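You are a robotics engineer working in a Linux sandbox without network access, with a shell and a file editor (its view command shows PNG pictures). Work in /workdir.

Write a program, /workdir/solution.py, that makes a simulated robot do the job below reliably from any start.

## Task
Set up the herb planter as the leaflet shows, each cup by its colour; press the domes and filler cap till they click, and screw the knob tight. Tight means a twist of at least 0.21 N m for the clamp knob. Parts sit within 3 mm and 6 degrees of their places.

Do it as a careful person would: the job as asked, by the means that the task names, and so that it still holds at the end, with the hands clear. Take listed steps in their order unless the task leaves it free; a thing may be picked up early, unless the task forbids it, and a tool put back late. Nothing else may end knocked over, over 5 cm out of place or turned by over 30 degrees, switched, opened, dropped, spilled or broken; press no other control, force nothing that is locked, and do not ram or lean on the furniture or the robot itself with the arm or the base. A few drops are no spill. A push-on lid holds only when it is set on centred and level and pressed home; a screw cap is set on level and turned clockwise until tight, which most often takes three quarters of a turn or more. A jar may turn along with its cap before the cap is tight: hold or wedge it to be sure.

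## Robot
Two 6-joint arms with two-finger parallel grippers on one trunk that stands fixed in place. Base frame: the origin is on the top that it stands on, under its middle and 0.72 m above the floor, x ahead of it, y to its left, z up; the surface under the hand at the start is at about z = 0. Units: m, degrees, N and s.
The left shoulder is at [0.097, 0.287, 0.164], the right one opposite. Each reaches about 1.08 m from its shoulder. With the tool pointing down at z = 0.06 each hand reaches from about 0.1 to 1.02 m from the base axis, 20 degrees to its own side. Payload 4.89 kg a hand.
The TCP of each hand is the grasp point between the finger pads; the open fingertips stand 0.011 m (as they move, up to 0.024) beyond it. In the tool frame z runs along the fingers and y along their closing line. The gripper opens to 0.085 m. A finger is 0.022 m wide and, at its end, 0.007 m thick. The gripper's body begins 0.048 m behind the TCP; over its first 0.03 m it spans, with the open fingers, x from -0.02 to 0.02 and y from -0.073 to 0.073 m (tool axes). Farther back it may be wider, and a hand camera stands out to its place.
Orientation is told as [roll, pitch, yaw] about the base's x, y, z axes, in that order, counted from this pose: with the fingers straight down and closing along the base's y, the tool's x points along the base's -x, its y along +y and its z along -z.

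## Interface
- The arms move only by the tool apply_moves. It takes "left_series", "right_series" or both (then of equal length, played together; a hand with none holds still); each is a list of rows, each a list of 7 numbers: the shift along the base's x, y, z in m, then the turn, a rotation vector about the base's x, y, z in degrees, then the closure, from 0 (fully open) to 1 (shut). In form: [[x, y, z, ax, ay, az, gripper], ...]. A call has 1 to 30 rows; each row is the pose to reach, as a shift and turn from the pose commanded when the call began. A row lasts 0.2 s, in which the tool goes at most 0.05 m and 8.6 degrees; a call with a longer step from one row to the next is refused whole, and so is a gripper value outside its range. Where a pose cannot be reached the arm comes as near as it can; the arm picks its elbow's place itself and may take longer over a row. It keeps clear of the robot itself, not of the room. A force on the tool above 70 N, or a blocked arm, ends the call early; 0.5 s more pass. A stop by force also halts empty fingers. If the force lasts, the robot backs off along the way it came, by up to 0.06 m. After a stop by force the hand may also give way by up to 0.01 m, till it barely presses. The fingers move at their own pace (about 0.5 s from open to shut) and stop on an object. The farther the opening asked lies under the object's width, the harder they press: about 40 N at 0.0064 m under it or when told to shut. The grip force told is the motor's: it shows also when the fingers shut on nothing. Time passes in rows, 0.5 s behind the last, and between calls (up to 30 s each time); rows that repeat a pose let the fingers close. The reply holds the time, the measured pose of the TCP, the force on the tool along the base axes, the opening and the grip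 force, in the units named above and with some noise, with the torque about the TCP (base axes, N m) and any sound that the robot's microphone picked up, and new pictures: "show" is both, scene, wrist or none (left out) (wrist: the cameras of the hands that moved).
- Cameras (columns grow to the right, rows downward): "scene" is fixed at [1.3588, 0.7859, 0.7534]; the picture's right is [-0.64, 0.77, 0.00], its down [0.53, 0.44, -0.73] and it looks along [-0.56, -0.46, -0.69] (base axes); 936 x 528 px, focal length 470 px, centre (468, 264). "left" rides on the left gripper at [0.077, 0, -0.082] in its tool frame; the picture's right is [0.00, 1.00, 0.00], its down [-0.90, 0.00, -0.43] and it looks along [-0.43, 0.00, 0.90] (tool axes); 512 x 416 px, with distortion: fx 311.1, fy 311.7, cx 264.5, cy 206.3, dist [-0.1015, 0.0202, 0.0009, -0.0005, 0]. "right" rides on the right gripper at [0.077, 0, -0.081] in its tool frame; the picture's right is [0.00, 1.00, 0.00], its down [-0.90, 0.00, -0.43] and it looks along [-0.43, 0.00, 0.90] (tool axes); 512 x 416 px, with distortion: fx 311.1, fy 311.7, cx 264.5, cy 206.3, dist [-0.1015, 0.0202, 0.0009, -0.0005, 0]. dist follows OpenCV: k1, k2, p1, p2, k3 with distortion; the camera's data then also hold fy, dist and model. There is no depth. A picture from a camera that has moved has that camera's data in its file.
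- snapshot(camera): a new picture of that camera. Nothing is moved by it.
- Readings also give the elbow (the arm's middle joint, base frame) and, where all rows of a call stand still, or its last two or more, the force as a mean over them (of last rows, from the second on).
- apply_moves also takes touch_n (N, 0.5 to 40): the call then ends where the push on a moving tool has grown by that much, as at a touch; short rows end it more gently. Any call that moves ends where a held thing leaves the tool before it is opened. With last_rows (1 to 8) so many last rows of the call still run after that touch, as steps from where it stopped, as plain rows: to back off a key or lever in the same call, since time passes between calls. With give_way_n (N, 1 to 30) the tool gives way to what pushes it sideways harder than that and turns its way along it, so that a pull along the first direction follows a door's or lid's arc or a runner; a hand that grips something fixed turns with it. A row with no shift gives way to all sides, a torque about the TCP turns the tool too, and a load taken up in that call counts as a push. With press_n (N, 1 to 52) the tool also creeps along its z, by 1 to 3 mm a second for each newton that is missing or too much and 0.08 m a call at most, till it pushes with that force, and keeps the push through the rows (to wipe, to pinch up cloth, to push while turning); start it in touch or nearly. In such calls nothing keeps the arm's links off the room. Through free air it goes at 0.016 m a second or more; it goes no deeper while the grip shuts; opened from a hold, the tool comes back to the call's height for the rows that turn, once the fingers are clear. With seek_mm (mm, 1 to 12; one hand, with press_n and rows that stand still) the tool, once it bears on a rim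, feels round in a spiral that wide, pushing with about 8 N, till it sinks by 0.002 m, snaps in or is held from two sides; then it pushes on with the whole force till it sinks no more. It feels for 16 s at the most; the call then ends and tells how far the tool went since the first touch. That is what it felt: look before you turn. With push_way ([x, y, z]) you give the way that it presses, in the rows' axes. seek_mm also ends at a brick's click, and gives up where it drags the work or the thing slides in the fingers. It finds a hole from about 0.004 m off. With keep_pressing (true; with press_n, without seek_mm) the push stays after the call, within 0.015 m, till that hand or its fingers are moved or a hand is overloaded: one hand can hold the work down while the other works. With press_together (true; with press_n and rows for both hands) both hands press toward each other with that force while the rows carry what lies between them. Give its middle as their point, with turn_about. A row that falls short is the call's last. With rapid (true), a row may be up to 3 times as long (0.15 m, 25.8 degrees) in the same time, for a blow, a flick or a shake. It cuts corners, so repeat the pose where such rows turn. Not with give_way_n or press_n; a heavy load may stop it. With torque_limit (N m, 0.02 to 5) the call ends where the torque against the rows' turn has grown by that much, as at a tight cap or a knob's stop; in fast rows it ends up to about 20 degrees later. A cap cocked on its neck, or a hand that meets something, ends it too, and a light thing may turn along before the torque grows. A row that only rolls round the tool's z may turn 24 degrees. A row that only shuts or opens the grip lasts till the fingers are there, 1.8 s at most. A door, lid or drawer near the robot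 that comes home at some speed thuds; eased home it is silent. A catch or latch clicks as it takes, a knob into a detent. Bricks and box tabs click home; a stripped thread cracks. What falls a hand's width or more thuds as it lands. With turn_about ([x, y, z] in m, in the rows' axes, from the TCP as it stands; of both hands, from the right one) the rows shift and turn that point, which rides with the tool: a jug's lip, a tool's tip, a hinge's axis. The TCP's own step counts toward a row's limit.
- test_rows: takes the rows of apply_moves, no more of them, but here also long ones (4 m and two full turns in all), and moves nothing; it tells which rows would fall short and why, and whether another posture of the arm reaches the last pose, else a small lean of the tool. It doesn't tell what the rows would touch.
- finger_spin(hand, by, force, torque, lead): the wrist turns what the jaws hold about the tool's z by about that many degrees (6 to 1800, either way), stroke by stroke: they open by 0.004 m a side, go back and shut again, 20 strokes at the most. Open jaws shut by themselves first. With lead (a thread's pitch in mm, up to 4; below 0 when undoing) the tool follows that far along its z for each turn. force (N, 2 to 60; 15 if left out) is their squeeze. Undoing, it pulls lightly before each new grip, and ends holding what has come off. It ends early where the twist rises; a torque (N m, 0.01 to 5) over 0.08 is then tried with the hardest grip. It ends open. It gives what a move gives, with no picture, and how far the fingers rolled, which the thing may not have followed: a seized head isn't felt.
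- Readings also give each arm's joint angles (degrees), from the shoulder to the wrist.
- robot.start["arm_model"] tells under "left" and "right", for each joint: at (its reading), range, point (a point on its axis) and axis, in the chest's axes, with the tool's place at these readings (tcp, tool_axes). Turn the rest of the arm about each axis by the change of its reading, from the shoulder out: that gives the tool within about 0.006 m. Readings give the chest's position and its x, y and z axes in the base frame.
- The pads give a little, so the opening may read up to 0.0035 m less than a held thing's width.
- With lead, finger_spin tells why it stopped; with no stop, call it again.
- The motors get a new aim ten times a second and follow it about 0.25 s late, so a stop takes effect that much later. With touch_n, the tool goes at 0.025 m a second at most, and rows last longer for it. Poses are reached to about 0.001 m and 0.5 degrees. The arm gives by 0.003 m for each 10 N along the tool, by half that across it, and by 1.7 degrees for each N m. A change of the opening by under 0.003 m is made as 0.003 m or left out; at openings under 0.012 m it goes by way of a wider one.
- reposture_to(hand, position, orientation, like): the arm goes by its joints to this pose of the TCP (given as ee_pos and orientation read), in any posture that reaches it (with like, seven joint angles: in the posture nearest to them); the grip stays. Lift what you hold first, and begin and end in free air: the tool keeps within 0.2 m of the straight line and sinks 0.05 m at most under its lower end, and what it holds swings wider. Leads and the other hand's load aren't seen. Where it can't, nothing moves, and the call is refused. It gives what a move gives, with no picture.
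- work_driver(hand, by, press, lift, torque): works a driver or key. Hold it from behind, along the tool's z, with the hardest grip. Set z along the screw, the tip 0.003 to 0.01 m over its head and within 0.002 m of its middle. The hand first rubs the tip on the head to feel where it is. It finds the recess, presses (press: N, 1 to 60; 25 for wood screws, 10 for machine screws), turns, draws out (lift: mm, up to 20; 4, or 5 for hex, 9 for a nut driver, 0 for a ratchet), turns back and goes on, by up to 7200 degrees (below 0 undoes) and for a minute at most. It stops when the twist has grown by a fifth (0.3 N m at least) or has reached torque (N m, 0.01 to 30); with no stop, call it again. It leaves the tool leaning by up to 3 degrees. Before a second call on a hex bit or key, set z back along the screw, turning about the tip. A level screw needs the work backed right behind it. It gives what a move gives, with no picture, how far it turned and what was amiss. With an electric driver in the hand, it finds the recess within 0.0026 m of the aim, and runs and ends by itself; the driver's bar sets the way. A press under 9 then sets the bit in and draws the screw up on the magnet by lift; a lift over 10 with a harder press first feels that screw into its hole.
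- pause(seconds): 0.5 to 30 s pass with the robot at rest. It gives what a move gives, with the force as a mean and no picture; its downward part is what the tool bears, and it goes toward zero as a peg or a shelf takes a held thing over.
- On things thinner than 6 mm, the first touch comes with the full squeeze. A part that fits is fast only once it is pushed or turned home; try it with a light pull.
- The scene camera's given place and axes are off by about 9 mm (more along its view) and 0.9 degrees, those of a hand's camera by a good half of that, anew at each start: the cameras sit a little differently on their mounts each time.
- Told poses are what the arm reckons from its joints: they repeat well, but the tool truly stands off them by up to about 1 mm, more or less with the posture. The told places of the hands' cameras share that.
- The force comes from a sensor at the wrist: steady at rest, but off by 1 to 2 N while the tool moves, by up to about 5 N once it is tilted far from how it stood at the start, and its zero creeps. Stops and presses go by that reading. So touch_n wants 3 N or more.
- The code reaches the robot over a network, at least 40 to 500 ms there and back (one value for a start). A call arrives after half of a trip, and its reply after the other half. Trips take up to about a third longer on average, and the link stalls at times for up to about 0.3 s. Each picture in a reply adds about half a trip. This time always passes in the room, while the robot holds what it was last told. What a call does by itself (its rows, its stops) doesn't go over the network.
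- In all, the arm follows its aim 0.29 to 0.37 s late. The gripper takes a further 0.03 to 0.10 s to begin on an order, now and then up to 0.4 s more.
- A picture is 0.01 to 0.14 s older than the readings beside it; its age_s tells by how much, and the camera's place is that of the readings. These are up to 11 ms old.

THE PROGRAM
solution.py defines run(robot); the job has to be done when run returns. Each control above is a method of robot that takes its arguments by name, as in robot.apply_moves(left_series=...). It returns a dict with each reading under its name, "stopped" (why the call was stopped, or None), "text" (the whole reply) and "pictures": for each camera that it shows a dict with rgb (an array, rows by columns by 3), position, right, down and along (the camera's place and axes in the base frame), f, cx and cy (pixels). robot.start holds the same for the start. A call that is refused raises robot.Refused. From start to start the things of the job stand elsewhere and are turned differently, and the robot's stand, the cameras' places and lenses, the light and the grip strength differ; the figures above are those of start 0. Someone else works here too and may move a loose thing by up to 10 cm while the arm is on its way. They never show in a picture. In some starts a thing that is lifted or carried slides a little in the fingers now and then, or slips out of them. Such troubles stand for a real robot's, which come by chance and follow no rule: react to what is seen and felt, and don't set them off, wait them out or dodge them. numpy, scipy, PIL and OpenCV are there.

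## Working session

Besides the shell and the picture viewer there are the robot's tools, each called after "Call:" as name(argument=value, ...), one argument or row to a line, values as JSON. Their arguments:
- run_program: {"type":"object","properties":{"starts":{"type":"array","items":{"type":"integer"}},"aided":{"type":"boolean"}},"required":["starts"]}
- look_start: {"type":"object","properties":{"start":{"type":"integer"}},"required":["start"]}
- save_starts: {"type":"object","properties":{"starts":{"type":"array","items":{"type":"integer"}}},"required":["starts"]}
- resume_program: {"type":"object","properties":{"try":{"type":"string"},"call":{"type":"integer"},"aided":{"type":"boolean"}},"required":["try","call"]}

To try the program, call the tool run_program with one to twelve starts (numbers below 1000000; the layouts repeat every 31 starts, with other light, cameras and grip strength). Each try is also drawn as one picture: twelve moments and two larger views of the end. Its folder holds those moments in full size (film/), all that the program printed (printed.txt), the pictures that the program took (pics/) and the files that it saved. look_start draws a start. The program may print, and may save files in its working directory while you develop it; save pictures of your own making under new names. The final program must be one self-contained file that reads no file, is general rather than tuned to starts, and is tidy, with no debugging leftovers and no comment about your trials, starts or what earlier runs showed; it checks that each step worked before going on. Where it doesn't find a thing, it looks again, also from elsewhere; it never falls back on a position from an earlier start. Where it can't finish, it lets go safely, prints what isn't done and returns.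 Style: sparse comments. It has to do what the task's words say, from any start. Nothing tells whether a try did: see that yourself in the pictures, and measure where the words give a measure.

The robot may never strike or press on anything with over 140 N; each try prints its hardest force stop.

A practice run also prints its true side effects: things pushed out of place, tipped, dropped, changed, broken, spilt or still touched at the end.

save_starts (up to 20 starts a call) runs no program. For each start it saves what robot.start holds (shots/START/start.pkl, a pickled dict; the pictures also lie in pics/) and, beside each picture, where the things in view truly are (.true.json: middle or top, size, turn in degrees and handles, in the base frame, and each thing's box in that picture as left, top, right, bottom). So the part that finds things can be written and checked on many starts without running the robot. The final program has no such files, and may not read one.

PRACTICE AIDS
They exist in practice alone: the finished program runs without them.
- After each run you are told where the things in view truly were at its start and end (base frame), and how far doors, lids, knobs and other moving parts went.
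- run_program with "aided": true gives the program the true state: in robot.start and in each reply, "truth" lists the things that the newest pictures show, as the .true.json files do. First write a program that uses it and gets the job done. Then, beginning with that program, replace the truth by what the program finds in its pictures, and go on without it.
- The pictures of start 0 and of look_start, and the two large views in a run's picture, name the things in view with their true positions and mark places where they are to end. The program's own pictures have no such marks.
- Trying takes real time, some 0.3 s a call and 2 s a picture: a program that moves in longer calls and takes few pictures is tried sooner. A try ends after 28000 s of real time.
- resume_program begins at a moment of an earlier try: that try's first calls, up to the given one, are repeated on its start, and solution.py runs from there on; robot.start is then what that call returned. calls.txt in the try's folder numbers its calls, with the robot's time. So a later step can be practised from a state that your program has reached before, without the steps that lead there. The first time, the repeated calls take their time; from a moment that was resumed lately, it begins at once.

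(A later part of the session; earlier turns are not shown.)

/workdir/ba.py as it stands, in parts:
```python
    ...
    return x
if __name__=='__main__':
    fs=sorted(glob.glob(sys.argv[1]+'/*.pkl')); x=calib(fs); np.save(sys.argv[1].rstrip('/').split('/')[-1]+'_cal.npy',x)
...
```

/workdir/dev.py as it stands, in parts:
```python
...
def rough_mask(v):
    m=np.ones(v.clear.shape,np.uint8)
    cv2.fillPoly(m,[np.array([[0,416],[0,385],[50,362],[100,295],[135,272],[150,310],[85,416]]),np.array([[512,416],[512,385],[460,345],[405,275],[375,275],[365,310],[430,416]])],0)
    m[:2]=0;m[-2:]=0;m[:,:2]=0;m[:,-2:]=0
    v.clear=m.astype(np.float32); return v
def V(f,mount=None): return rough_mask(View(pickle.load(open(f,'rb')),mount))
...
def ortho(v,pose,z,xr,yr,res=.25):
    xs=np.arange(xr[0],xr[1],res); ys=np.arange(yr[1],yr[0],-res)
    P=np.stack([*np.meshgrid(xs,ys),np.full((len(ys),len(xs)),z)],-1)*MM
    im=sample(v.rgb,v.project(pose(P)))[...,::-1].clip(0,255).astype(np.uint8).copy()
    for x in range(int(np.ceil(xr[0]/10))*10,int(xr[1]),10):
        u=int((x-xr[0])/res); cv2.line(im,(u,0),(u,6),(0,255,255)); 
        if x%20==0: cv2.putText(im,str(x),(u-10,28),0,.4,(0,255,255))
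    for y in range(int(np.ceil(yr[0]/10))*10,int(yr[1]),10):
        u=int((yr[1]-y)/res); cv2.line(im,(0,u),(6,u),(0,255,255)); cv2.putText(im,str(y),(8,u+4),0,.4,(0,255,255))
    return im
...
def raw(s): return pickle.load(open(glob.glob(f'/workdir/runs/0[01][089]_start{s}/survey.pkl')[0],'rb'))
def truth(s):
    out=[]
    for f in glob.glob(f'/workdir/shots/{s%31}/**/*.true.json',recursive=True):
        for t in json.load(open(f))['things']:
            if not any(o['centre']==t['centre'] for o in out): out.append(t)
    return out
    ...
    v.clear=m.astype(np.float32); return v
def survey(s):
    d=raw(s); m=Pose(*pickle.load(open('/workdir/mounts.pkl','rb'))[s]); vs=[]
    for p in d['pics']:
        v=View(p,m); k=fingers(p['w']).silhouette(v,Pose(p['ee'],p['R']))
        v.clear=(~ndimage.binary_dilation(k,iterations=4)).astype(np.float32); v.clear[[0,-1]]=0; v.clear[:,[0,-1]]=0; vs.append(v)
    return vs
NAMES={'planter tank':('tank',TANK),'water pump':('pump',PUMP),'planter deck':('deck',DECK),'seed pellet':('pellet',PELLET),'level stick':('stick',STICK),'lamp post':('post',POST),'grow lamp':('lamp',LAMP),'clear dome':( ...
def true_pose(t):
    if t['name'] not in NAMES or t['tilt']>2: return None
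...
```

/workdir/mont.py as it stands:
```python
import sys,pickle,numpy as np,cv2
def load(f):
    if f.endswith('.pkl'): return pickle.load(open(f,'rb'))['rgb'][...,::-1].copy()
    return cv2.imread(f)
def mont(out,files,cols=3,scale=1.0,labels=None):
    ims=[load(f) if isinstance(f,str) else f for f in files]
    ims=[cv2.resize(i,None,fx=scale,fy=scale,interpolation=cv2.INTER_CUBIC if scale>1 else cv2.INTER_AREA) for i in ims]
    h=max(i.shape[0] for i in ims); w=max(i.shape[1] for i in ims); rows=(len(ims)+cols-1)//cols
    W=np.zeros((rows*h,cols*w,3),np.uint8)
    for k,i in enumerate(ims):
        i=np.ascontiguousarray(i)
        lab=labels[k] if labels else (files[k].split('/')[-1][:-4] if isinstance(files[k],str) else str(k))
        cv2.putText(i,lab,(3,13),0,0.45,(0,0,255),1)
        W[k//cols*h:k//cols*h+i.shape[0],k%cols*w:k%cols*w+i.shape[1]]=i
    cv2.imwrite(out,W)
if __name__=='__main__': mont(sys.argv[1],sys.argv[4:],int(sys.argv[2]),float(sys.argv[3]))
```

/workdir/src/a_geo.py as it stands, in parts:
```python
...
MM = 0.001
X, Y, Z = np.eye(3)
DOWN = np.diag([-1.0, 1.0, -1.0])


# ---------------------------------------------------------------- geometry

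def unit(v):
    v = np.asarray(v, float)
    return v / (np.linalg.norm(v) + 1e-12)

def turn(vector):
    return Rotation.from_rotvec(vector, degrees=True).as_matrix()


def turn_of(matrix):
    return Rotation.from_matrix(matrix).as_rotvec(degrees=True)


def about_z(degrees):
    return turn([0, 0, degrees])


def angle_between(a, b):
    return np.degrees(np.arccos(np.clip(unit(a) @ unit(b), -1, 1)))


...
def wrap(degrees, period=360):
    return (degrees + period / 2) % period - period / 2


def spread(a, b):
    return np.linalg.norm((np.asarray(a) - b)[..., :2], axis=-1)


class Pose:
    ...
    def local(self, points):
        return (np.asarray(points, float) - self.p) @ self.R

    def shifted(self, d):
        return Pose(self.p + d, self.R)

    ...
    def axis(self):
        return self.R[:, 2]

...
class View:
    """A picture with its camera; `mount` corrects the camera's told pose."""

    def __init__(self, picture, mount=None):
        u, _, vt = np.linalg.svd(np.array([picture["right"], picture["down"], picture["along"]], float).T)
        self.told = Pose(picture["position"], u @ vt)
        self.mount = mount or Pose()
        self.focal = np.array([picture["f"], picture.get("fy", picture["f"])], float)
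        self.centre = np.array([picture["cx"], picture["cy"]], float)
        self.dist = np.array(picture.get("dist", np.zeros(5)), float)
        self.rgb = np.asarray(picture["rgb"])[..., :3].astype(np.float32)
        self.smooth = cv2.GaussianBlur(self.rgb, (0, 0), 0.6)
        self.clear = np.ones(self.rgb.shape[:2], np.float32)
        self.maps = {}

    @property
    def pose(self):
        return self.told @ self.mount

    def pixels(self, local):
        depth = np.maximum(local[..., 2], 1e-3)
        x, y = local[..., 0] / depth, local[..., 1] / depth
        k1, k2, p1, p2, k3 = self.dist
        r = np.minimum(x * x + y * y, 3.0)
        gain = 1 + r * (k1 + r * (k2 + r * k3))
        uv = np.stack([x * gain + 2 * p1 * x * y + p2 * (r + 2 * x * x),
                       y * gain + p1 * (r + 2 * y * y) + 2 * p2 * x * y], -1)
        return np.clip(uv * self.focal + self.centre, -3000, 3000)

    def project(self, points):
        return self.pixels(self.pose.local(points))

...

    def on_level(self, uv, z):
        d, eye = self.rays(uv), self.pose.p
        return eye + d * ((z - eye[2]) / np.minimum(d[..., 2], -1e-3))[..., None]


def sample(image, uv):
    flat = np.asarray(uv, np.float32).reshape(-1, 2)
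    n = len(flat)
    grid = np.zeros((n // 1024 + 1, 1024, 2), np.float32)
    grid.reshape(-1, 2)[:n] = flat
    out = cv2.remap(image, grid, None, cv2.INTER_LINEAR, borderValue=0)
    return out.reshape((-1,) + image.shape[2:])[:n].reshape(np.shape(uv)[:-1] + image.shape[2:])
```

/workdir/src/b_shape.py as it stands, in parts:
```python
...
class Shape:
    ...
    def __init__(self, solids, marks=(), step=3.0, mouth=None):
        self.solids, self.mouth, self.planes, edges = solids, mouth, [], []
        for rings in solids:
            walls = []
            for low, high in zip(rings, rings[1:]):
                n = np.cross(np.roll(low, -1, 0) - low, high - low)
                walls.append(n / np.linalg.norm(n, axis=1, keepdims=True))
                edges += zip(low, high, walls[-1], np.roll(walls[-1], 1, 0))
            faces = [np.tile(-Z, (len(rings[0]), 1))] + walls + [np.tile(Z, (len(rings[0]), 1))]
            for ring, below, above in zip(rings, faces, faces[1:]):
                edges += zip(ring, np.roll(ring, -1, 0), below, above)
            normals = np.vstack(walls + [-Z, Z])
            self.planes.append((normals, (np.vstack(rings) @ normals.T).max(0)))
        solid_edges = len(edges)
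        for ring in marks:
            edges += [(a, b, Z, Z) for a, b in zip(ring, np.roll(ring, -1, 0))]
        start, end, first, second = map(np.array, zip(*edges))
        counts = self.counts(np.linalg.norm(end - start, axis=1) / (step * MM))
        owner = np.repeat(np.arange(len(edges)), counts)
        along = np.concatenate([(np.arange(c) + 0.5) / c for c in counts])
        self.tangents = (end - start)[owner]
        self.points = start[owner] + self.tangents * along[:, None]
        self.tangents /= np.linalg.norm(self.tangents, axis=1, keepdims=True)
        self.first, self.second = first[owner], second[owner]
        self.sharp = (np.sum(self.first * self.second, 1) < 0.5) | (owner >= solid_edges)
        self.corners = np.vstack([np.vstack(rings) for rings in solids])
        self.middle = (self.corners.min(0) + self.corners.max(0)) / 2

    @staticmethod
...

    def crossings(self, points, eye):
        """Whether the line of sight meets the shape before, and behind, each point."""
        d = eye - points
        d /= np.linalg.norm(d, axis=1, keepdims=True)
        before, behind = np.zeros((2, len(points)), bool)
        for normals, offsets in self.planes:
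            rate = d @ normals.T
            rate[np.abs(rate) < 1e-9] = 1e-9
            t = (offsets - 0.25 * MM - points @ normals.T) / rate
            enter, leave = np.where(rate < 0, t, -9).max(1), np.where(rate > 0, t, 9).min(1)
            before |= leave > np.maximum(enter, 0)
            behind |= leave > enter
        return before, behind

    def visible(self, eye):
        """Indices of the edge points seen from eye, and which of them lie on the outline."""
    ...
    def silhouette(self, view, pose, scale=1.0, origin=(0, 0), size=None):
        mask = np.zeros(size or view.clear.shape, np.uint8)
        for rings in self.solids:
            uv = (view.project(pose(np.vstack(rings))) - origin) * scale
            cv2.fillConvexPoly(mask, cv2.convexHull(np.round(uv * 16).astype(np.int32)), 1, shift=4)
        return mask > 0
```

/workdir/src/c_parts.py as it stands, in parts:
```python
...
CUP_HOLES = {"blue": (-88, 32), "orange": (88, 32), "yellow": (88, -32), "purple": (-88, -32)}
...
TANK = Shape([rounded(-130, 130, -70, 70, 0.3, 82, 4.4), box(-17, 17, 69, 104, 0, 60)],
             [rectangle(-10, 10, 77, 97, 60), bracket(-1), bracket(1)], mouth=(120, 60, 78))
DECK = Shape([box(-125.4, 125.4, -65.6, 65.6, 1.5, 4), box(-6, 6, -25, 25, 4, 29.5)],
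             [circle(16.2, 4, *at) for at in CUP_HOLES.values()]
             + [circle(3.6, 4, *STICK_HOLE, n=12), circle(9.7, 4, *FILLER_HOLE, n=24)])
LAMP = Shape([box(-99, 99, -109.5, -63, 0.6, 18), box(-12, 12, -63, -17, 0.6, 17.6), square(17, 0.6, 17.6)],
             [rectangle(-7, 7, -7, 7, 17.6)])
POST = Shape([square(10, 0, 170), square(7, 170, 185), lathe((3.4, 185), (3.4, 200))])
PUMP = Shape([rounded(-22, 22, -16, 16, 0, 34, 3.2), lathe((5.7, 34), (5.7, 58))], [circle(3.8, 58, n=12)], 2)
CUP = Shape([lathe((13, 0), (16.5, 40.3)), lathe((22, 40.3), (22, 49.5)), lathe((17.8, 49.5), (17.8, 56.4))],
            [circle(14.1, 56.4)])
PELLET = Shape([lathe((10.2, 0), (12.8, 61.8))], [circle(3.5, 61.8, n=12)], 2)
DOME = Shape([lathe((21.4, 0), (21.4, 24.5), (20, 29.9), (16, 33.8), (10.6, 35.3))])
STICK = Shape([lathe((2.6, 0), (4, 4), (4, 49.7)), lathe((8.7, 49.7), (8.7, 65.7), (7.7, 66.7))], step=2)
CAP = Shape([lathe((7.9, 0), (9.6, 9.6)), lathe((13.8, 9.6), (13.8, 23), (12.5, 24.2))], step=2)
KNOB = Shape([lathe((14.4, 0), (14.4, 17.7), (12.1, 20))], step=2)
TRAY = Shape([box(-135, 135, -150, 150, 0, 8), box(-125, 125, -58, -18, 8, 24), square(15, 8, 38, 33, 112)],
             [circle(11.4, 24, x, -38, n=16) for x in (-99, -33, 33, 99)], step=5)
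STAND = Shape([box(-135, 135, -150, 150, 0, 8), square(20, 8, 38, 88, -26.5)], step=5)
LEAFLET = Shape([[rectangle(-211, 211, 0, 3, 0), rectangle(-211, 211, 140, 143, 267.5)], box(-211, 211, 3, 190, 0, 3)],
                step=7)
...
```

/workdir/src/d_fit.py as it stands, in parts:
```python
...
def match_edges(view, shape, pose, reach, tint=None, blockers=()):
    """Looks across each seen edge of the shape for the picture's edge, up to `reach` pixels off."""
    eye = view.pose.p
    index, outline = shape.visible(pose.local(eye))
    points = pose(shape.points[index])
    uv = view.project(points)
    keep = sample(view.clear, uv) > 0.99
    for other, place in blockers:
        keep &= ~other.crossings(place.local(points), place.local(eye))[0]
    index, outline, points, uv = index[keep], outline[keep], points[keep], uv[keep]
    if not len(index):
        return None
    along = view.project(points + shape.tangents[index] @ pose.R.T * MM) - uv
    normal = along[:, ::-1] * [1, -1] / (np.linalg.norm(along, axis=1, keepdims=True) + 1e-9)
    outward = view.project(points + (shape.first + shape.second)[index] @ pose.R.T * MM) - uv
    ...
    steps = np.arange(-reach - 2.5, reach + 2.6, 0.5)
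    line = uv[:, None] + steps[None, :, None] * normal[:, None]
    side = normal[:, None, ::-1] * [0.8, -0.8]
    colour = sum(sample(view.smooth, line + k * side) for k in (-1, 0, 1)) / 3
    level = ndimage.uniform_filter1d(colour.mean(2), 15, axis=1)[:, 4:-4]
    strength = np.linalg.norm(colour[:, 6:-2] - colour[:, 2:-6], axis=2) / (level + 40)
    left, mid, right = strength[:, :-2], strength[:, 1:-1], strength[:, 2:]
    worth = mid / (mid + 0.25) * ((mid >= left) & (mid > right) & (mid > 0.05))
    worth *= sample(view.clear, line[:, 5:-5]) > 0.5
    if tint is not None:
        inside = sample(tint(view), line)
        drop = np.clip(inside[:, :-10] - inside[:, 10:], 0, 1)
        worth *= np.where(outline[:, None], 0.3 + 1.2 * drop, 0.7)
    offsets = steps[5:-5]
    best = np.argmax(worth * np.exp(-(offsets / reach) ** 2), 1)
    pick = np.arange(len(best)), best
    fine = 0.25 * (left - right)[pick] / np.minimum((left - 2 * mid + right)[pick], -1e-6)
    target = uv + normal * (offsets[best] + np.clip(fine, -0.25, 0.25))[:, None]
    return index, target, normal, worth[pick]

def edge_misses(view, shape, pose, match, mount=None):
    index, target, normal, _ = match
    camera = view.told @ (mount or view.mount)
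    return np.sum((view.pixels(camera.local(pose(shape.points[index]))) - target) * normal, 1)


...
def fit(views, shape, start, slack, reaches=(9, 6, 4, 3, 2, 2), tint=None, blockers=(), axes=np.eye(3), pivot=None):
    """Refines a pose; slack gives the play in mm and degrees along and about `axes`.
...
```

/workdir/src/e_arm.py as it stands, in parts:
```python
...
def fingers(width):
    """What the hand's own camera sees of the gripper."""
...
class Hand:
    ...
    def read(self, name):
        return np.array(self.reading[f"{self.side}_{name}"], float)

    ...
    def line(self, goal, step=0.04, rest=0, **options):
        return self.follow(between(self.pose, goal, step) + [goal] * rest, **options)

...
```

View /workdir/v/m.png

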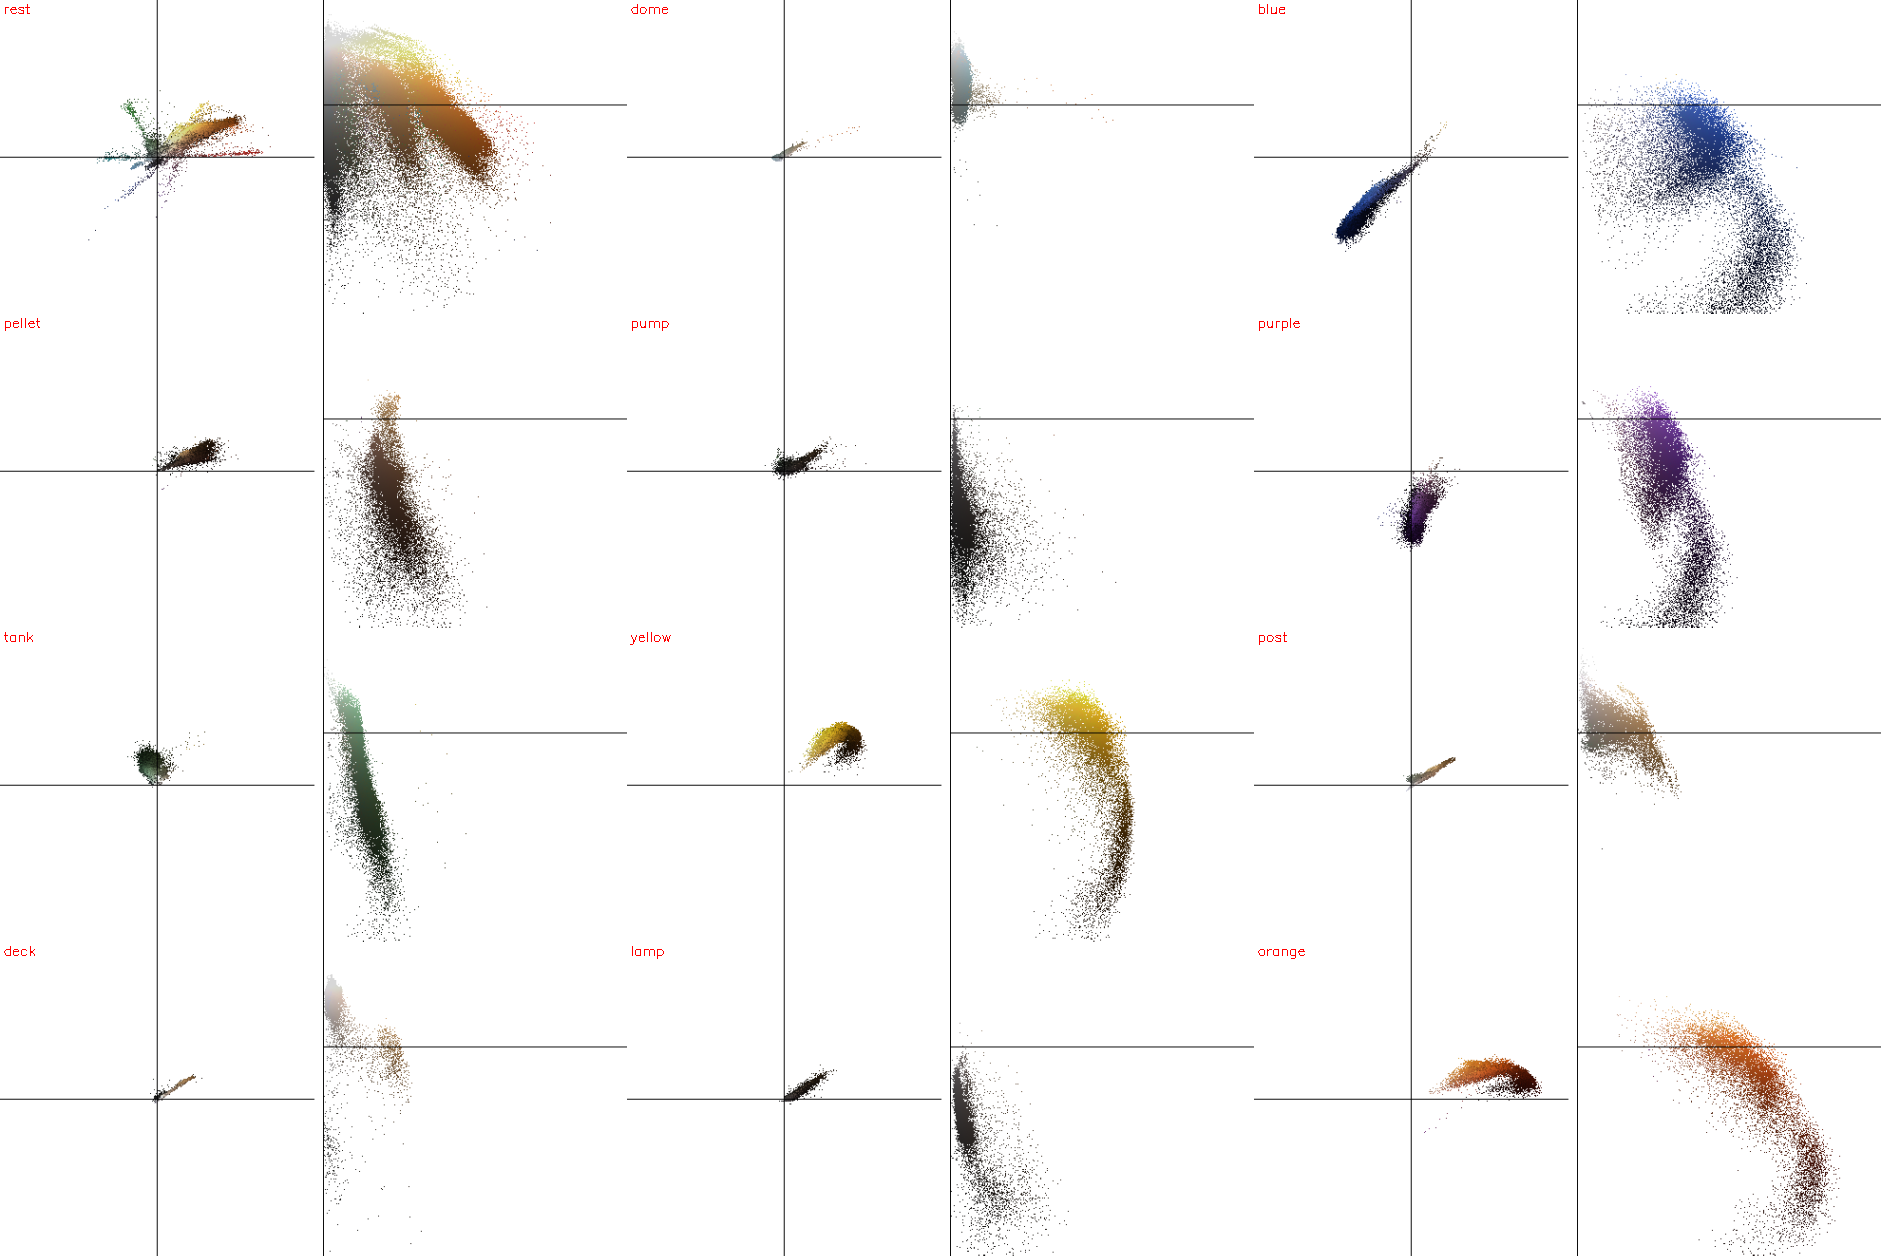

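```bash
cd /workdir; python - <<'E'
s=open('src/a_geo.py').read()
s=s.replace('''    """A picture with its camera; `mount` corrects the camera's told pose."""

    def __init__(self, picture, mount=None):''','''    """A picture with its camera; `mount` corrects the camera's told pose, `grey` is the table's colour."""

    def __init__(self, picture, mount=None, grey=None):''')
s=s.replace('''        self.mount = mount or Pose()
''','''        self.pose, self.grey, self.tints = self.told @ (mount or Pose()), grey, {}
''')
s=s.replace('''        self.rgb = np.asarray(picture["rgb"])[..., :3].astype(np.float32)
        self.smooth = cv2.GaussianBlur(self.rgb, (0, 0), 0.6)
        self.clear = np.ones(self.rgb.shape[:2], np.float32)
        self.maps = {}

    @property
    def pose(self):
        return self.told @ self.mount
''','''        self.rgb = np.ascontiguousarray(np.asarray(picture["rgb"], np.uint8)[..., :3])
        self.smooth = cv2.GaussianBlur(self.rgb.astype(np.float32), (0, 0), 0.6)
        self.clear = np.pad(np.ones(np.array(self.rgb.shape[:2]) - 4, np.uint8), 2)

    def cover(self, mask, margin):
        self.clear[cv2.dilate(mask.astype(np.uint8), np.ones((2 * margin + 1,) * 2)) > 0] = 0

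    def tint(self, name):
        """How well each pixel has the named colour, from 0 to 255."""
        if not self.tints:
            self.tints = tints(self.smooth, self.grey)
        return self.tints[name]

    def shows(self, points):
        return (sample(self.clear, self.project(points)) > 0) & (self.pose.local(points)[..., 2] > 0.03)
''')
s=s.replace('''        return np.clip(uv * self.focal + self.centre, -3000, 3000)''','''        return np.clip(uv * self.focal + self.centre, -3000, 3000)''')
a=s.index('    def on_level'); b=s.index('def sample')
s=s[:a].rstrip()+'\n\n\n'+s[b:]
s+='''

def band(values, low, high, soft):
    return np.clip(np.minimum(values - low, high - values) / soft + 0.5, 0, 1)


def tints(rgb, grey):
    r, g, b = np.moveaxis((rgb + 4) / np.float32(grey), -1, 0)
    total = r + g + b
    x, y = (r - (g + b) / 2) / total, 0.866 * (g - b) / total
    hue, strength, light = np.degrees(np.arctan2(y, x)), np.hypot(x, y), np.log(total / 3)
    maps = {name: band(np.abs(wrap(hue - middle)), -99, half, 0.6 * half) * band(strength, low, high, 0.3 * low + 0.02)
            * band(light, dim, bright, 0.25) for name, (middle, half, low, high, dim, bright) in TINTS.items()}
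    maps["table"] = band(strength, -1, 0.035, 0.02) * band(light, -0.55, 0.35, 0.2)
    maps["black"] = band(strength, -1, 0.12, 0.05) * band(light, -9, -0.5, 0.3)
    maps["white"] = band(strength, -1, 0.09, 0.04) * band(light, 0.3, 9, 0.2)
    maps["metal"] = band(strength, -1, 0.14, 0.05) * band(x, 0.02, 1, 0.02) * band(light, -0.3, 9, 0.3)
    maps["glass"] = band(strength, -1, 0.09, 0.04) * np.maximum(
        band(x - 0.03 * light, -1, -0.02, 0.02) * band(y, -0.03, 0.03, 0.02) * band(light, -0.15, 9, 0.2),
        0.6 * band(light, 0.2, 9, 0.25) * band(x, -1, 0.015, 0.03))
    return {name: np.uint8(255 * m) for name, m in maps.items()}
'''
s=s.replace('''DOWN = np.diag([-1.0, 1.0, -1.0])
''','''DOWN = np.diag([-1.0, 1.0, -1.0])

# Hue and its half-width, then the ranges of saturation and log brightness, all relative to the table's grey.
TINTS = {"blue": (-133, 20, 0.14, 9, -9, 9), "purple": (-80, 28, 0.11, 9, -9, 9), "yellow": (47, 16, 0.28, 9, -9, 9),
         "orange": (16, 10, 0.32, 9, -9, 9), "red": (0, 8, 0.2, 9, -1.3, 9), "teal": (180, 22, 0.1, 9, -9, 9),
         "lime": (120, 22, 0.17, 9, -1.1, 9), "green": (115, 36, 0.05, 0.21, -9, 9),
         "brown": (19, 10, 0.11, 0.33, -9, -0.25), "wood": (33, 13, 0.11, 0.28, -0.8, 9)}
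''')
open('src/a_geo.py','w').write(s)

s=open('src/d_fit.py').read()
s=s.replace("keep = sample(view.clear, uv) > 0.99","keep = view.shows(points)")
s=s.replace("sample(view.clear, line[:, 5:-5]) > 0.5","sample(view.clear, line[:, 5:-5])")
s=s.replace("inside = sample(tint(view), line)","inside = sample(view.tint(tint), line) / 255")
s=s.replace('''def edge_misses(view, shape, pose, match, mount=None):
    index, target, normal, _ = match
    camera = view.told @ (mount or view.mount)
    return np.sum((view.pixels(camera.local(pose(shape.points[index]))) - target) * normal, 1)''','''def edge_misses(view, shape, pose, match):
    index, target, normal, _ = match
    return np.sum((view.project(pose(shape.points[index])) - target) * normal, 1)''')
open('src/d_fit.py','w').write(s)

s=open('dev.py').read()
a=s.index('def survey(s)'); b=s.index('NAMES=')
s=s[:a]+'''def survey(s):
    d=raw(s); m=Pose(*pickle.load(open('/workdir/mounts.pkl','rb'))[s]); vs=[]
    for p in d['pics']:
        v=View(p,m); v.cover(fingers(p['w']).silhouette(v,Pose(p['ee'],p['R'])),4); vs.append(v)
    g=table_grey(vs)
    for v in vs: v.grey=g
    return vs
'''+s[b:]
s=s.replace("m.astype(np.float32); return v","m; return v").replace("im=sample(v.rgb,v.project(pose(P)))","im=sample(v.rgb,v.project(pose(P)))")
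open('dev.py','w').write(s)
E
cat >> src/f_see.py <<'E'


def table_grey(views):
    pixels = np.vstack([v.smooth[v.clear > 0][::23] for v in views]) + 4
    features = np.c_[np.log(pixels[:, [0, 2]] / pixels[:, 1:2]), np.log(pixels[:, 1])]
    mode = np.array([-0.04, -0.03, 4.7])
    for width in (0.15, 0.1, 0.07, 0.05, 0.04, 0.04):
        weights = np.exp(-0.5 * np.sum(((features - mode) / [width, width, 6 * width]) ** 2, 1))
        mode = weights @ features / weights.sum()
    return np.exp([mode[0], 0, mode[1]] + mode[2])
E
cat > v/t.py <<'E'
exec(open('dev.py').read())
import time
ims=[]
for s,k in ((7,6),(0,6),(25,6),(28,13),(19,13),(26,6),(3,13),(12,6)):
    v=survey(s)[k]; t=time.time(); v.tint('red'); t=time.time()-t
    ims.append(v.rgb[20:330,:,::-1]); ims.append((np.dstack([v.tint('glass'),v.tint('wood')//3,v.tint('brown')])*v.clear[...,None])[20:330])
print(t)
mont('v/m.png',ims,4,.9)
E
python v/t.py
```

```text
0.02608633041381836
```

View /workdir/v/m.png

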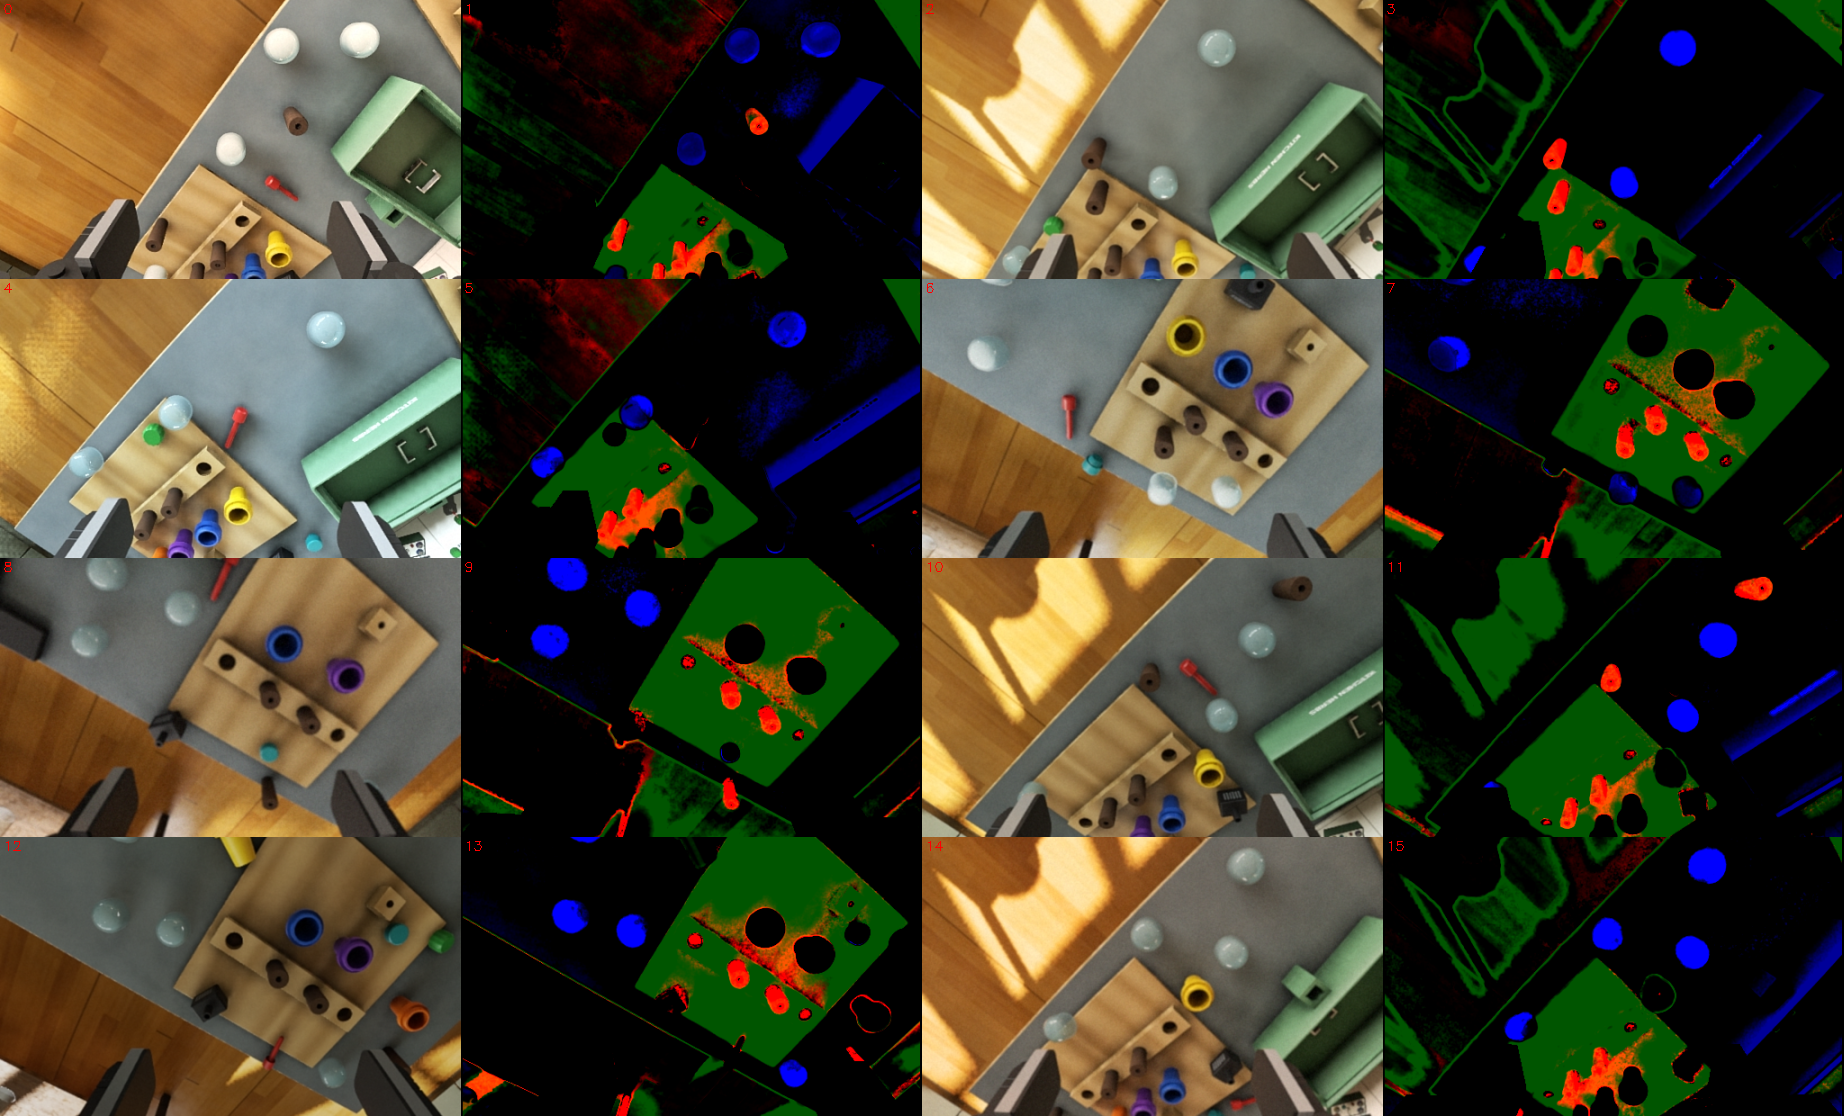

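```bash
cd /workdir; python - <<'E'
s=open('src/a_geo.py').read()
s=s.replace('''    maps["glass"] = band(strength, -1, 0.09, 0.04) * np.maximum(
        band(x - 0.03 * light, -1, -0.02, 0.02) * band(y, -0.03, 0.03, 0.02) * band(light, -0.15, 9, 0.2),
        0.6 * band(light, 0.2, 9, 0.25) * band(x, -1, 0.015, 0.03))
''','''    maps["glass"] = band(strength, -1, 0.09, 0.04) * band(y, -0.03, 0.032, 0.015) * np.maximum(
        band(x - 0.03 * light, -1, -0.02, 0.02) * band(light, -0.15, 9, 0.2), 0.8 * band(light, 0.25, 9, 0.25))
    maps["brown"] *= band(light + 0.07 * (hue - 21), -9, -0.3, 0.3)
''')
open('src/a_geo.py','w').write(s)

s=open('src/b_shape.py').read()
s=s.replace('''        self.corners = np.vstack([np.vstack(rings) for rings in solids])
        self.middle = (self.corners.min(0) + self.corners.max(0)) / 2
''','''        self.outward = (self.first + self.second)[owner < solid_edges]
        self.outward /= np.linalg.norm(self.outward, axis=1, keepdims=True)
        self.corners = np.vstack([np.vstack(rings) for rings in solids])
        self.middle = (self.corners.min(0) + self.corners.max(0)) / 2
        self.size = np.ptp(self.corners, axis=0).max()
        self.radius = np.linalg.norm(self.corners - self.middle, axis=1).max()
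''')
s=s.replace('''    def crossings(self''','''    def distance(self, points):
        """How far points lie outside the solids (a lower bound; negative inside)."""
        return np.min([(points @ normals.T - offsets).max(-1) for normals, offsets in self.planes], 0)

    def probes(self, depth, count=110):
        """Points a little inside and a little outside the edges."""
        edge = self.points[:len(self.outward)]
        inside, outside = edge - depth * self.outward, edge + 1.6 * depth * self.outward
        outside = outside[self.distance(outside) > 0.5 * depth]
        return [p[np.random.default_rng(0).permutation(len(p))[:count]] for p in (inside, outside)]

    def crossings(self''')
open('src/b_shape.py','w').write(s)

s=open('src/c_parts.py').read()
s+='''

class Kind:
    """A sort of thing: `rests` are the tilts it can lie in, `period` its symmetry in degrees (0: round)."""

    def __init__(self, name, shape, tint, rests=(0,), period=0, count=1):
        self.name, self.shape, self.tint, self.period, self.count = name, shape, tint, period, count
        self.rests = [turn(rest if np.ndim(rest) else [0, rest, 0]) for rest in rests]
        self.level = name in ("tank", "tray", "stand", "leaflet")

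    def lying(self, R, x, y, ground):
        """The pose in which the thing, turned by R, rests with its middle over x, y."""
        middle = R @ self.shape.middle
        return Pose([x - middle[0], y - middle[1], ground - (self.shape.corners @ R[2]).min()], R)


KINDS = {kind.name: kind for kind in [
    Kind("leaflet", LEAFLET, "white", period=360), Kind("tank", TANK, "green", period=360),
    Kind("tray", TRAY, "wood", period=360), Kind("stand", STAND, "wood", period=360),
    Kind("deck", DECK, "white", period=360), Kind("lamp", LAMP, "black", period=360),
    Kind("post", POST, "metal", (0, 90), 90),
    *[Kind(colour, CUP, colour, (0, 77.5, 180)) for colour in CUP_HOLES],
    Kind("stick", STICK, "red", (84, 0, 180)), Kind("cap", CAP, "teal", (0, 90, 180)),
    Kind("knob", KNOB, "lime", (0, 90, 180)), Kind("pump", PUMP, "black", (0, 90, (90, 0, 0)), 180),
    Kind("pellet", PELLET, "brown", (0, 87.6, 180), count=4), Kind("dome", DOME, "glass", (0, 90, 180), count=4)]}
'''
open('src/c_parts.py','w').write(s)
E
cat > src/g_find.py <<'E'


# ---------------------------------------------------------------- finding things

class Thing:
    def __init__(self, kind, pose, score=0.0):
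        self.kind, self.shape, self.name, self.pose, self.score = kind, kind.shape, kind.name, pose, score

    @property
    def middle(self):
        return self.pose(self.shape.middle)


def evidence(views, tint, points):
    """The mean, over the pictures that show them, of a colour at these points."""
    total, count = np.zeros((2,) + points.shape[:-1])
    for view in views:
        uv = view.project(points)
        seen = sample(view.clear, uv)
        total += sample(view.tint(tint), uv) * seen
        count += seen
    return total / 255 / (count + 0.3)


def grid(centre, half, cell):
    steps = np.arange(-round(half / cell), round(half / cell) + 1) * cell
    return np.stack(np.meshgrid(centre[0] + steps, centre[1] + steps, indexing="ij"), -1)


def with_height(xy, z):
    return np.concatenate([xy, np.broadcast_to(z, xy.shape[:-1])[..., None]], -1)


def contrast(views, kind, pose, blockers):
    """How much more of its colour lies just inside a thing's outline than outside; and the share in view."""
    gains, shares = [], [0.0]
    for view in views:
        eye, shape = view.pose.p, kind.shape
        index, outline = shape.visible(pose.local(eye))
        index = index[outline]
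        points = pose(shape.points[index])
        uv = view.project(points)
        along = view.project(points + shape.tangents[index] @ pose.R.T * MM) - uv
        out = along[:, ::-1] * [1, -1] / (np.linalg.norm(along, axis=1, keepdims=True) + 1e-9)
        bulge = view.project(points + (shape.first + shape.second)[index] @ pose.R.T * MM) - uv
        out *= np.where(np.sum(out * bulge, 1) < 0, -2.5, 2.5)[:, None]
        keep = view.shows(points) & (sample(view.clear, uv + out) > 0)
        for other, place in blockers:
            keep &= ~other.crossings(place.local(points), place.local(eye))[0]
        tint = view.tint(kind.tint)
        gains += list((sample(tint, uv - out) / 255 - sample(tint, uv + out) / 255)[keep])
        shares.append(keep.sum() / (len(keep) + 1e-9))
    return np.sum(gains) / (len(gains) + 5), max(shares)


class World:
    """What is known of the things on the table."""

    def __init__(self):
        self.things = []

    def all(self, name):
        return [thing for thing in self.things if thing.name == name]

    def one(self, name):
        return next(iter(self.all(name)), None)

    def ground(self, xy):
        """The height of the surface that a loose thing would lie on."""
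        z = np.zeros(np.shape(xy)[:-1])
        for thing in self.things:
            if thing.name in ("tray", "stand", "deck", "tank"):
                top = thing.pose.p[2] + (0.008 if thing.name in ("tray", "stand") else 0.004)
                low, high = np.vstack(thing.shape.solids[0]).min(0), np.vstack(thing.shape.solids[0]).max(0)
                local = thing.pose.local(with_height(np.asarray(xy), top))
                z = np.where(((local > low) & (local < high))[..., :2].all(-1), np.maximum(z, top), z)
        return z

    def blockers(self, point, radius, views, skip=()):
        """Things that may hide some of a ball from these pictures."""
        found = []
        for thing in self.things:
            if thing in skip or thing.name in ("stand", "tank") and thing.shape.distance(thing.pose.local(point)) < 0:
                continue
            lines = np.vstack([np.linspace(point, view.pose.p, 40) for view in views])
            if thing.shape.distance(thing.pose.local(lines)).min() < radius:
                found.append((thing.shape, thing.pose))
        return found

    def best_views(self, views, kind, pose, skip=(), most=5):
        """The nearest pictures that show a thing well."""
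        points = pose(kind.shape.probes(2 * MM, 30)[0])
        ranked = []
        for view in views:
            seen = view.shows(points)
            if seen.mean() > 0.25:
                for shape, place in self.blockers(pose(kind.shape.middle), kind.shape.radius, [view], skip):
                    seen &= ~shape.crossings(place.local(points), place.local(view.pose.p))[0]
                if seen.mean() > 0.25:
                    ranked.append((seen.mean() / np.linalg.norm(view.pose.p - points.mean(0)), len(ranked), view))
        return [view for *_, view in sorted(ranked, reverse=True)[:most]]

    def refine(self, kind, pose, views, skip=(), play=5.0, reaches=(6, 4, 3, 2, 2), settled=True):
        """Fits a thing as it rests flat and, if that explains the pictures clearly worse, leaning on something."""
        views = self.best_views(views, kind, pose, skip)
        if not views:
            return Thing(kind, pose)
        blockers = self.blockers(pose(kind.shape.middle), kind.shape.radius, views, skip)
        spin = 0 if kind.period == 0 and abs(pose.axis[2]) > 0.99 else play
        options = []
        for slack, handicap in [([play, play, 0.4, 0, 0, spin], 0), ([play, play, play, 9, 9, spin], 0.05)]:
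            if handicap and kind.level:
                break
            pose, edges = fit(views, kind.shape, pose, slack, reaches, kind.tint, blockers)
            colour, _ = contrast(views, kind, pose, blockers)
            options.append(Thing(kind, pose, np.sqrt(edges * max(colour, 0.02)) - handicap * settled))
        return max(options, key=lambda thing: thing.score)

    def spots(self, kind, views, centre, reach, most):
        """Places where the pictures agree on a patch of the thing's colour and size."""
        shape = kind.shape
        cell = np.clip(shape.size / 16, 4 * MM, 16 * MM)
        xy = grid(centre, reach, cell)
        low = kind.lying(kind.rests[0], 0, 0, 0)(shape.middle)[2]
        points = with_height(xy, (0 if kind.level else self.ground(xy)) + (low if kind.level else min(low, 0.02)))
        patch = evidence(views, kind.tint, points)
        blur = max(np.ptp(shape.corners, axis=0)[:2].min() / 4 / cell, 0.8)
        patch = ndimage.gaussian_filter(patch, blur) - 0.8 * ndimage.gaussian_filter(patch, 3 * blur)
        peaks = (patch == ndimage.maximum_filter(patch, int(2.5 * blur) * 2 + 1)) & (patch > 0.03)
        return points[peaks][np.argsort(-patch[peaks])][:most]

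    def guesses(self, kind, views, spot):
        """The resting poses near a spot that best match where the pictures show the thing's colour."""
        shape = kind.shape
        cell = np.clip(shape.size / 22, 2.5 * MM, 12 * MM)
        half = 8 * cell + shape.radius + 3 * cell
        ground = 0.0 if kind.level else float(self.ground(spot[:2]))
        levels = ground + np.arange(0, np.ptp(shape.corners[:, 2]) + (0 if kind.level else 0.03), cell) + cell / 2
        xy = grid(spot, half, cell)
        near = [v for v in views if v.shows(spot + shape.corners[::7] - shape.middle).any()]
        volume = evidence(near, kind.tint, np.stack([with_height(xy, z) for z in levels], 2))
        corner = np.r_[xy[0, 0], levels[0]]
        shifts = with_height(grid((0, 0), 8, 1), 0).reshape(-1, 3).astype(int)
        found = []
        for rest in kind.rests:
            period = kind.period if abs(rest[2, 2]) > 0.99 else 360
            for yaw in np.arange(0, max(period, 1), 7.5 if shape.size > 0.1 else 15):
                pose = kind.lying(about_z(yaw) @ rest, *spot[:2], ground)
                means = []
                for probes in shape.probes(cell):
                    index = np.round((pose(probes) - corner) / cell).astype(int)
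                    index[:, 2] = np.clip(index[:, 2], 0, len(levels) - 1)
                    means.append(volume[tuple(np.moveaxis(index + shifts[:, None], -1, 0))].mean(1))
                score = means[0] - 0.8 * means[1]
                found.append((score.max(), pose.shifted(shifts[score.argmax()] * cell)))
        distinct = []
        for score, pose in sorted(found, key=lambda f: -f[0]):
            if all(apart(kind, pose, other)[1] > 50 for _, other in distinct):
                distinct.append((score, pose))
        return distinct[:4]

    def taken(self, kind, pose, skip=()):
        """Whether a known thing already fills this place."""
        points = pose(kind.shape.probes(3 * MM, 40)[0])
        return any(np.mean(thing.shape.distance(thing.pose.local(points)) < 0.001) > 0.45 for thing in self.things
                   if thing not in skip and not (thing.name == "tank" and spread(thing.pose.p, points.mean(0)) < 0.1))

    def search(self, kind, views, centre, reach, count=1, skip=()):
        """The best matches for a kind of thing among those not yet known."""
        options = [self.guesses(kind, views, spot) for spot in self.spots(kind, views, centre, reach, count + 6)]
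        options = [[g for g in option if not self.taken(kind, g[1], skip)] for option in options]
        options = sorted([o for o in options if o], key=lambda o: -o[0][0])
        found = []
        for option in options:
            sure = sorted(thing.score for thing in found)[::-1][count - 1:count]
            if option[0][0] < 0.08 or sure and sure[0] > 0.55 and option[0][0] < 0.7 * options[count - 1][0][0]:
                break
            wide = (14, 9, 6, 4, 3, 2) if kind.shape.size > 0.1 else (6, 4, 3, 2)
            thing = max((self.refine(kind, pose, views, skip, 10 if kind.shape.size > 0.1 else 5, wide)
                         for score, pose in option if score > 0.7 * option[0][0]), key=lambda t: t.score)
            twins = [t for t in found if spread(t.middle, thing.middle) < 0.015 + kind.shape.size / 10]
            if not self.taken(kind, thing.pose, skip) and all(t.score < thing.score for t in twins):
                found = [t for t in found if t not in twins] + [thing]
        return sorted(found, key=lambda thing: -thing.score)


def apart(kind, a, b):
    """Distance and angle between two poses of a thing, as far as its symmetry lets one tell."""
    middle = kind.shape.middle
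    if kind.period == 0:
        return np.linalg.norm(a(middle) - b(middle)), angle_between(a.axis, b.axis)
    angles = [np.linalg.norm(turn_of(a.R.T @ b.R @ about_z(spin))) for spin in range(0, 360, kind.period)]
    return np.linalg.norm(a(middle) - b(middle)), min(angles)
E
cat > tfind.py <<'E'
exec(open('dev.py').read())
import time
def detect(s,verbose=False):
    vs=survey(s); W=World(); rep=[]
    for n,k in KINDS.items():
        t=time.time()
        f=W.search(k,vs,(.6,.38),.7,k.count); W.things+=f[:k.count]
        rep.append((n,[round(x.score,2) for x in f[:k.count]],[round(x.score,2) for x in f[k.count:k.count+1]],round(time.time()-t,1)))
        if n=='leaflet' and f:
            for v in vs:
                if v.pose.local(f[0].pose(LEAFLET.corners))[:,2].min()>.02: v.cover(LEAFLET.silhouette(v,f[0].pose),0)
    return vs,W,rep
if __name__=='__main__':
  for s in map(int,sys.argv[1:]):
    vs,W,rep=detect(s); print(s,' '.join(f'{n}{a}{b}{t}s'.replace('np.float64','').replace('(','').replace(')','') for n,a,b,t in rep))
    for t in truth(s):
        n=NAMES[t['name']][0]; c=[x for x in W.all(n)]
        if not c: print('  MISSING',n); continue
        x=min(c,key=lambda x:np.linalg.norm(x.middle-t['centre'])); d=(x.middle-t['centre'])*1000
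        dy=wrap(x.pose.yaw-t['yaw'],x.kind.period) if x.kind.period else 0
        if np.abs(d).max()>2.2 or abs(x.pose.tilt-t['tilt'])>4 or abs(dy)>2: print('  ',n,d.round(1),'tilt',round(x.pose.tilt),t['tilt'],'dyaw',round(dy,1),round(x.score,2))
    pickle.dump([(x.name,x.pose.p,x.pose.R,x.score) for x in W.things],open(f'v/world{s}.pkl','wb'))
E
python tfind.py 26 31 19
```

```text
26 leaflet[0.74][]1.0s tank[0.89][]0.3s tray[0.83][0.39]0.9s stand[0.67][]0.4s deck[0.88][]0.7s lamp[0.78][]0.5s post[0.37][0.34]1.5s blue[0.88][]0.3s orange[0.87][]0.5s yellow[0.81][]0.5s purple[0.87][]0.2s stick[0.85][]0.5s cap[0.89][]0.4s knob[0.9][]0.4s pump[0.73][0.33]1.7s pellet[0.87, 0.86, 0.85, 0.82][]0.9s dome[0.86, 0.76, 0.6, 0.53][0.25]1.8s
   post [826.3 -37.4 -98. ] tilt 90 0 dyaw 8.4 0.37
31 leaflet[0.75][]1.0s tank[0.82][]0.3s tray[0.81][]0.6s stand[0.7][]0.7s deck[0.87][]0.8s lamp[0.64][]0.6s post[0.67][0.34]2.2s blue[0.81][]0.3s orange[0.66][]0.5s yellow[0.8][]0.5s purple[0.78][]0.2s stick[0.88][]0.5s cap[0.87][]0.4s knob[0.81][]0.4s pump[0.59][0.26]1.9s pellet[0.8, 0.77, 0.75, 0.74][0.72]0.9s dome[0.52, 0.51, 0.49, 0.4][0.3]2.2s
   post [ 55.4 490.  -92.7] tilt 90 0 dyaw 3.4 0.67
19 leaflet[0.74][0.2]1.0s tank[0.85][]0.3s tray[0.85][0.58]0.9s stand[0.72][]0.7s deck[0.84][]0.8s lamp[0.41][0.27]3.1s post[0.68][0.45]1.9s blue[0.82][]0.3s orange[0.79][]0.5s yellow[0.75][]0.7s purple[0.8][]0.2s stick[0.82][]0.3s cap[0.87][]0.4s knob[0.78][]0.3s pump[0.43][0.34]2.1s pellet[0.85, 0.81, 0.73, 0.71][0.69]1.1s dome[0.71, 0.7, 0.67, 0.55][]1.2s
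   pump [ 1.3 -1.2 -2.7] tilt 7 11 dyaw -35.1 0.43
   post [-10.3 446.6  -7.9] tilt 4 0 dyaw -25.7 0.68
```

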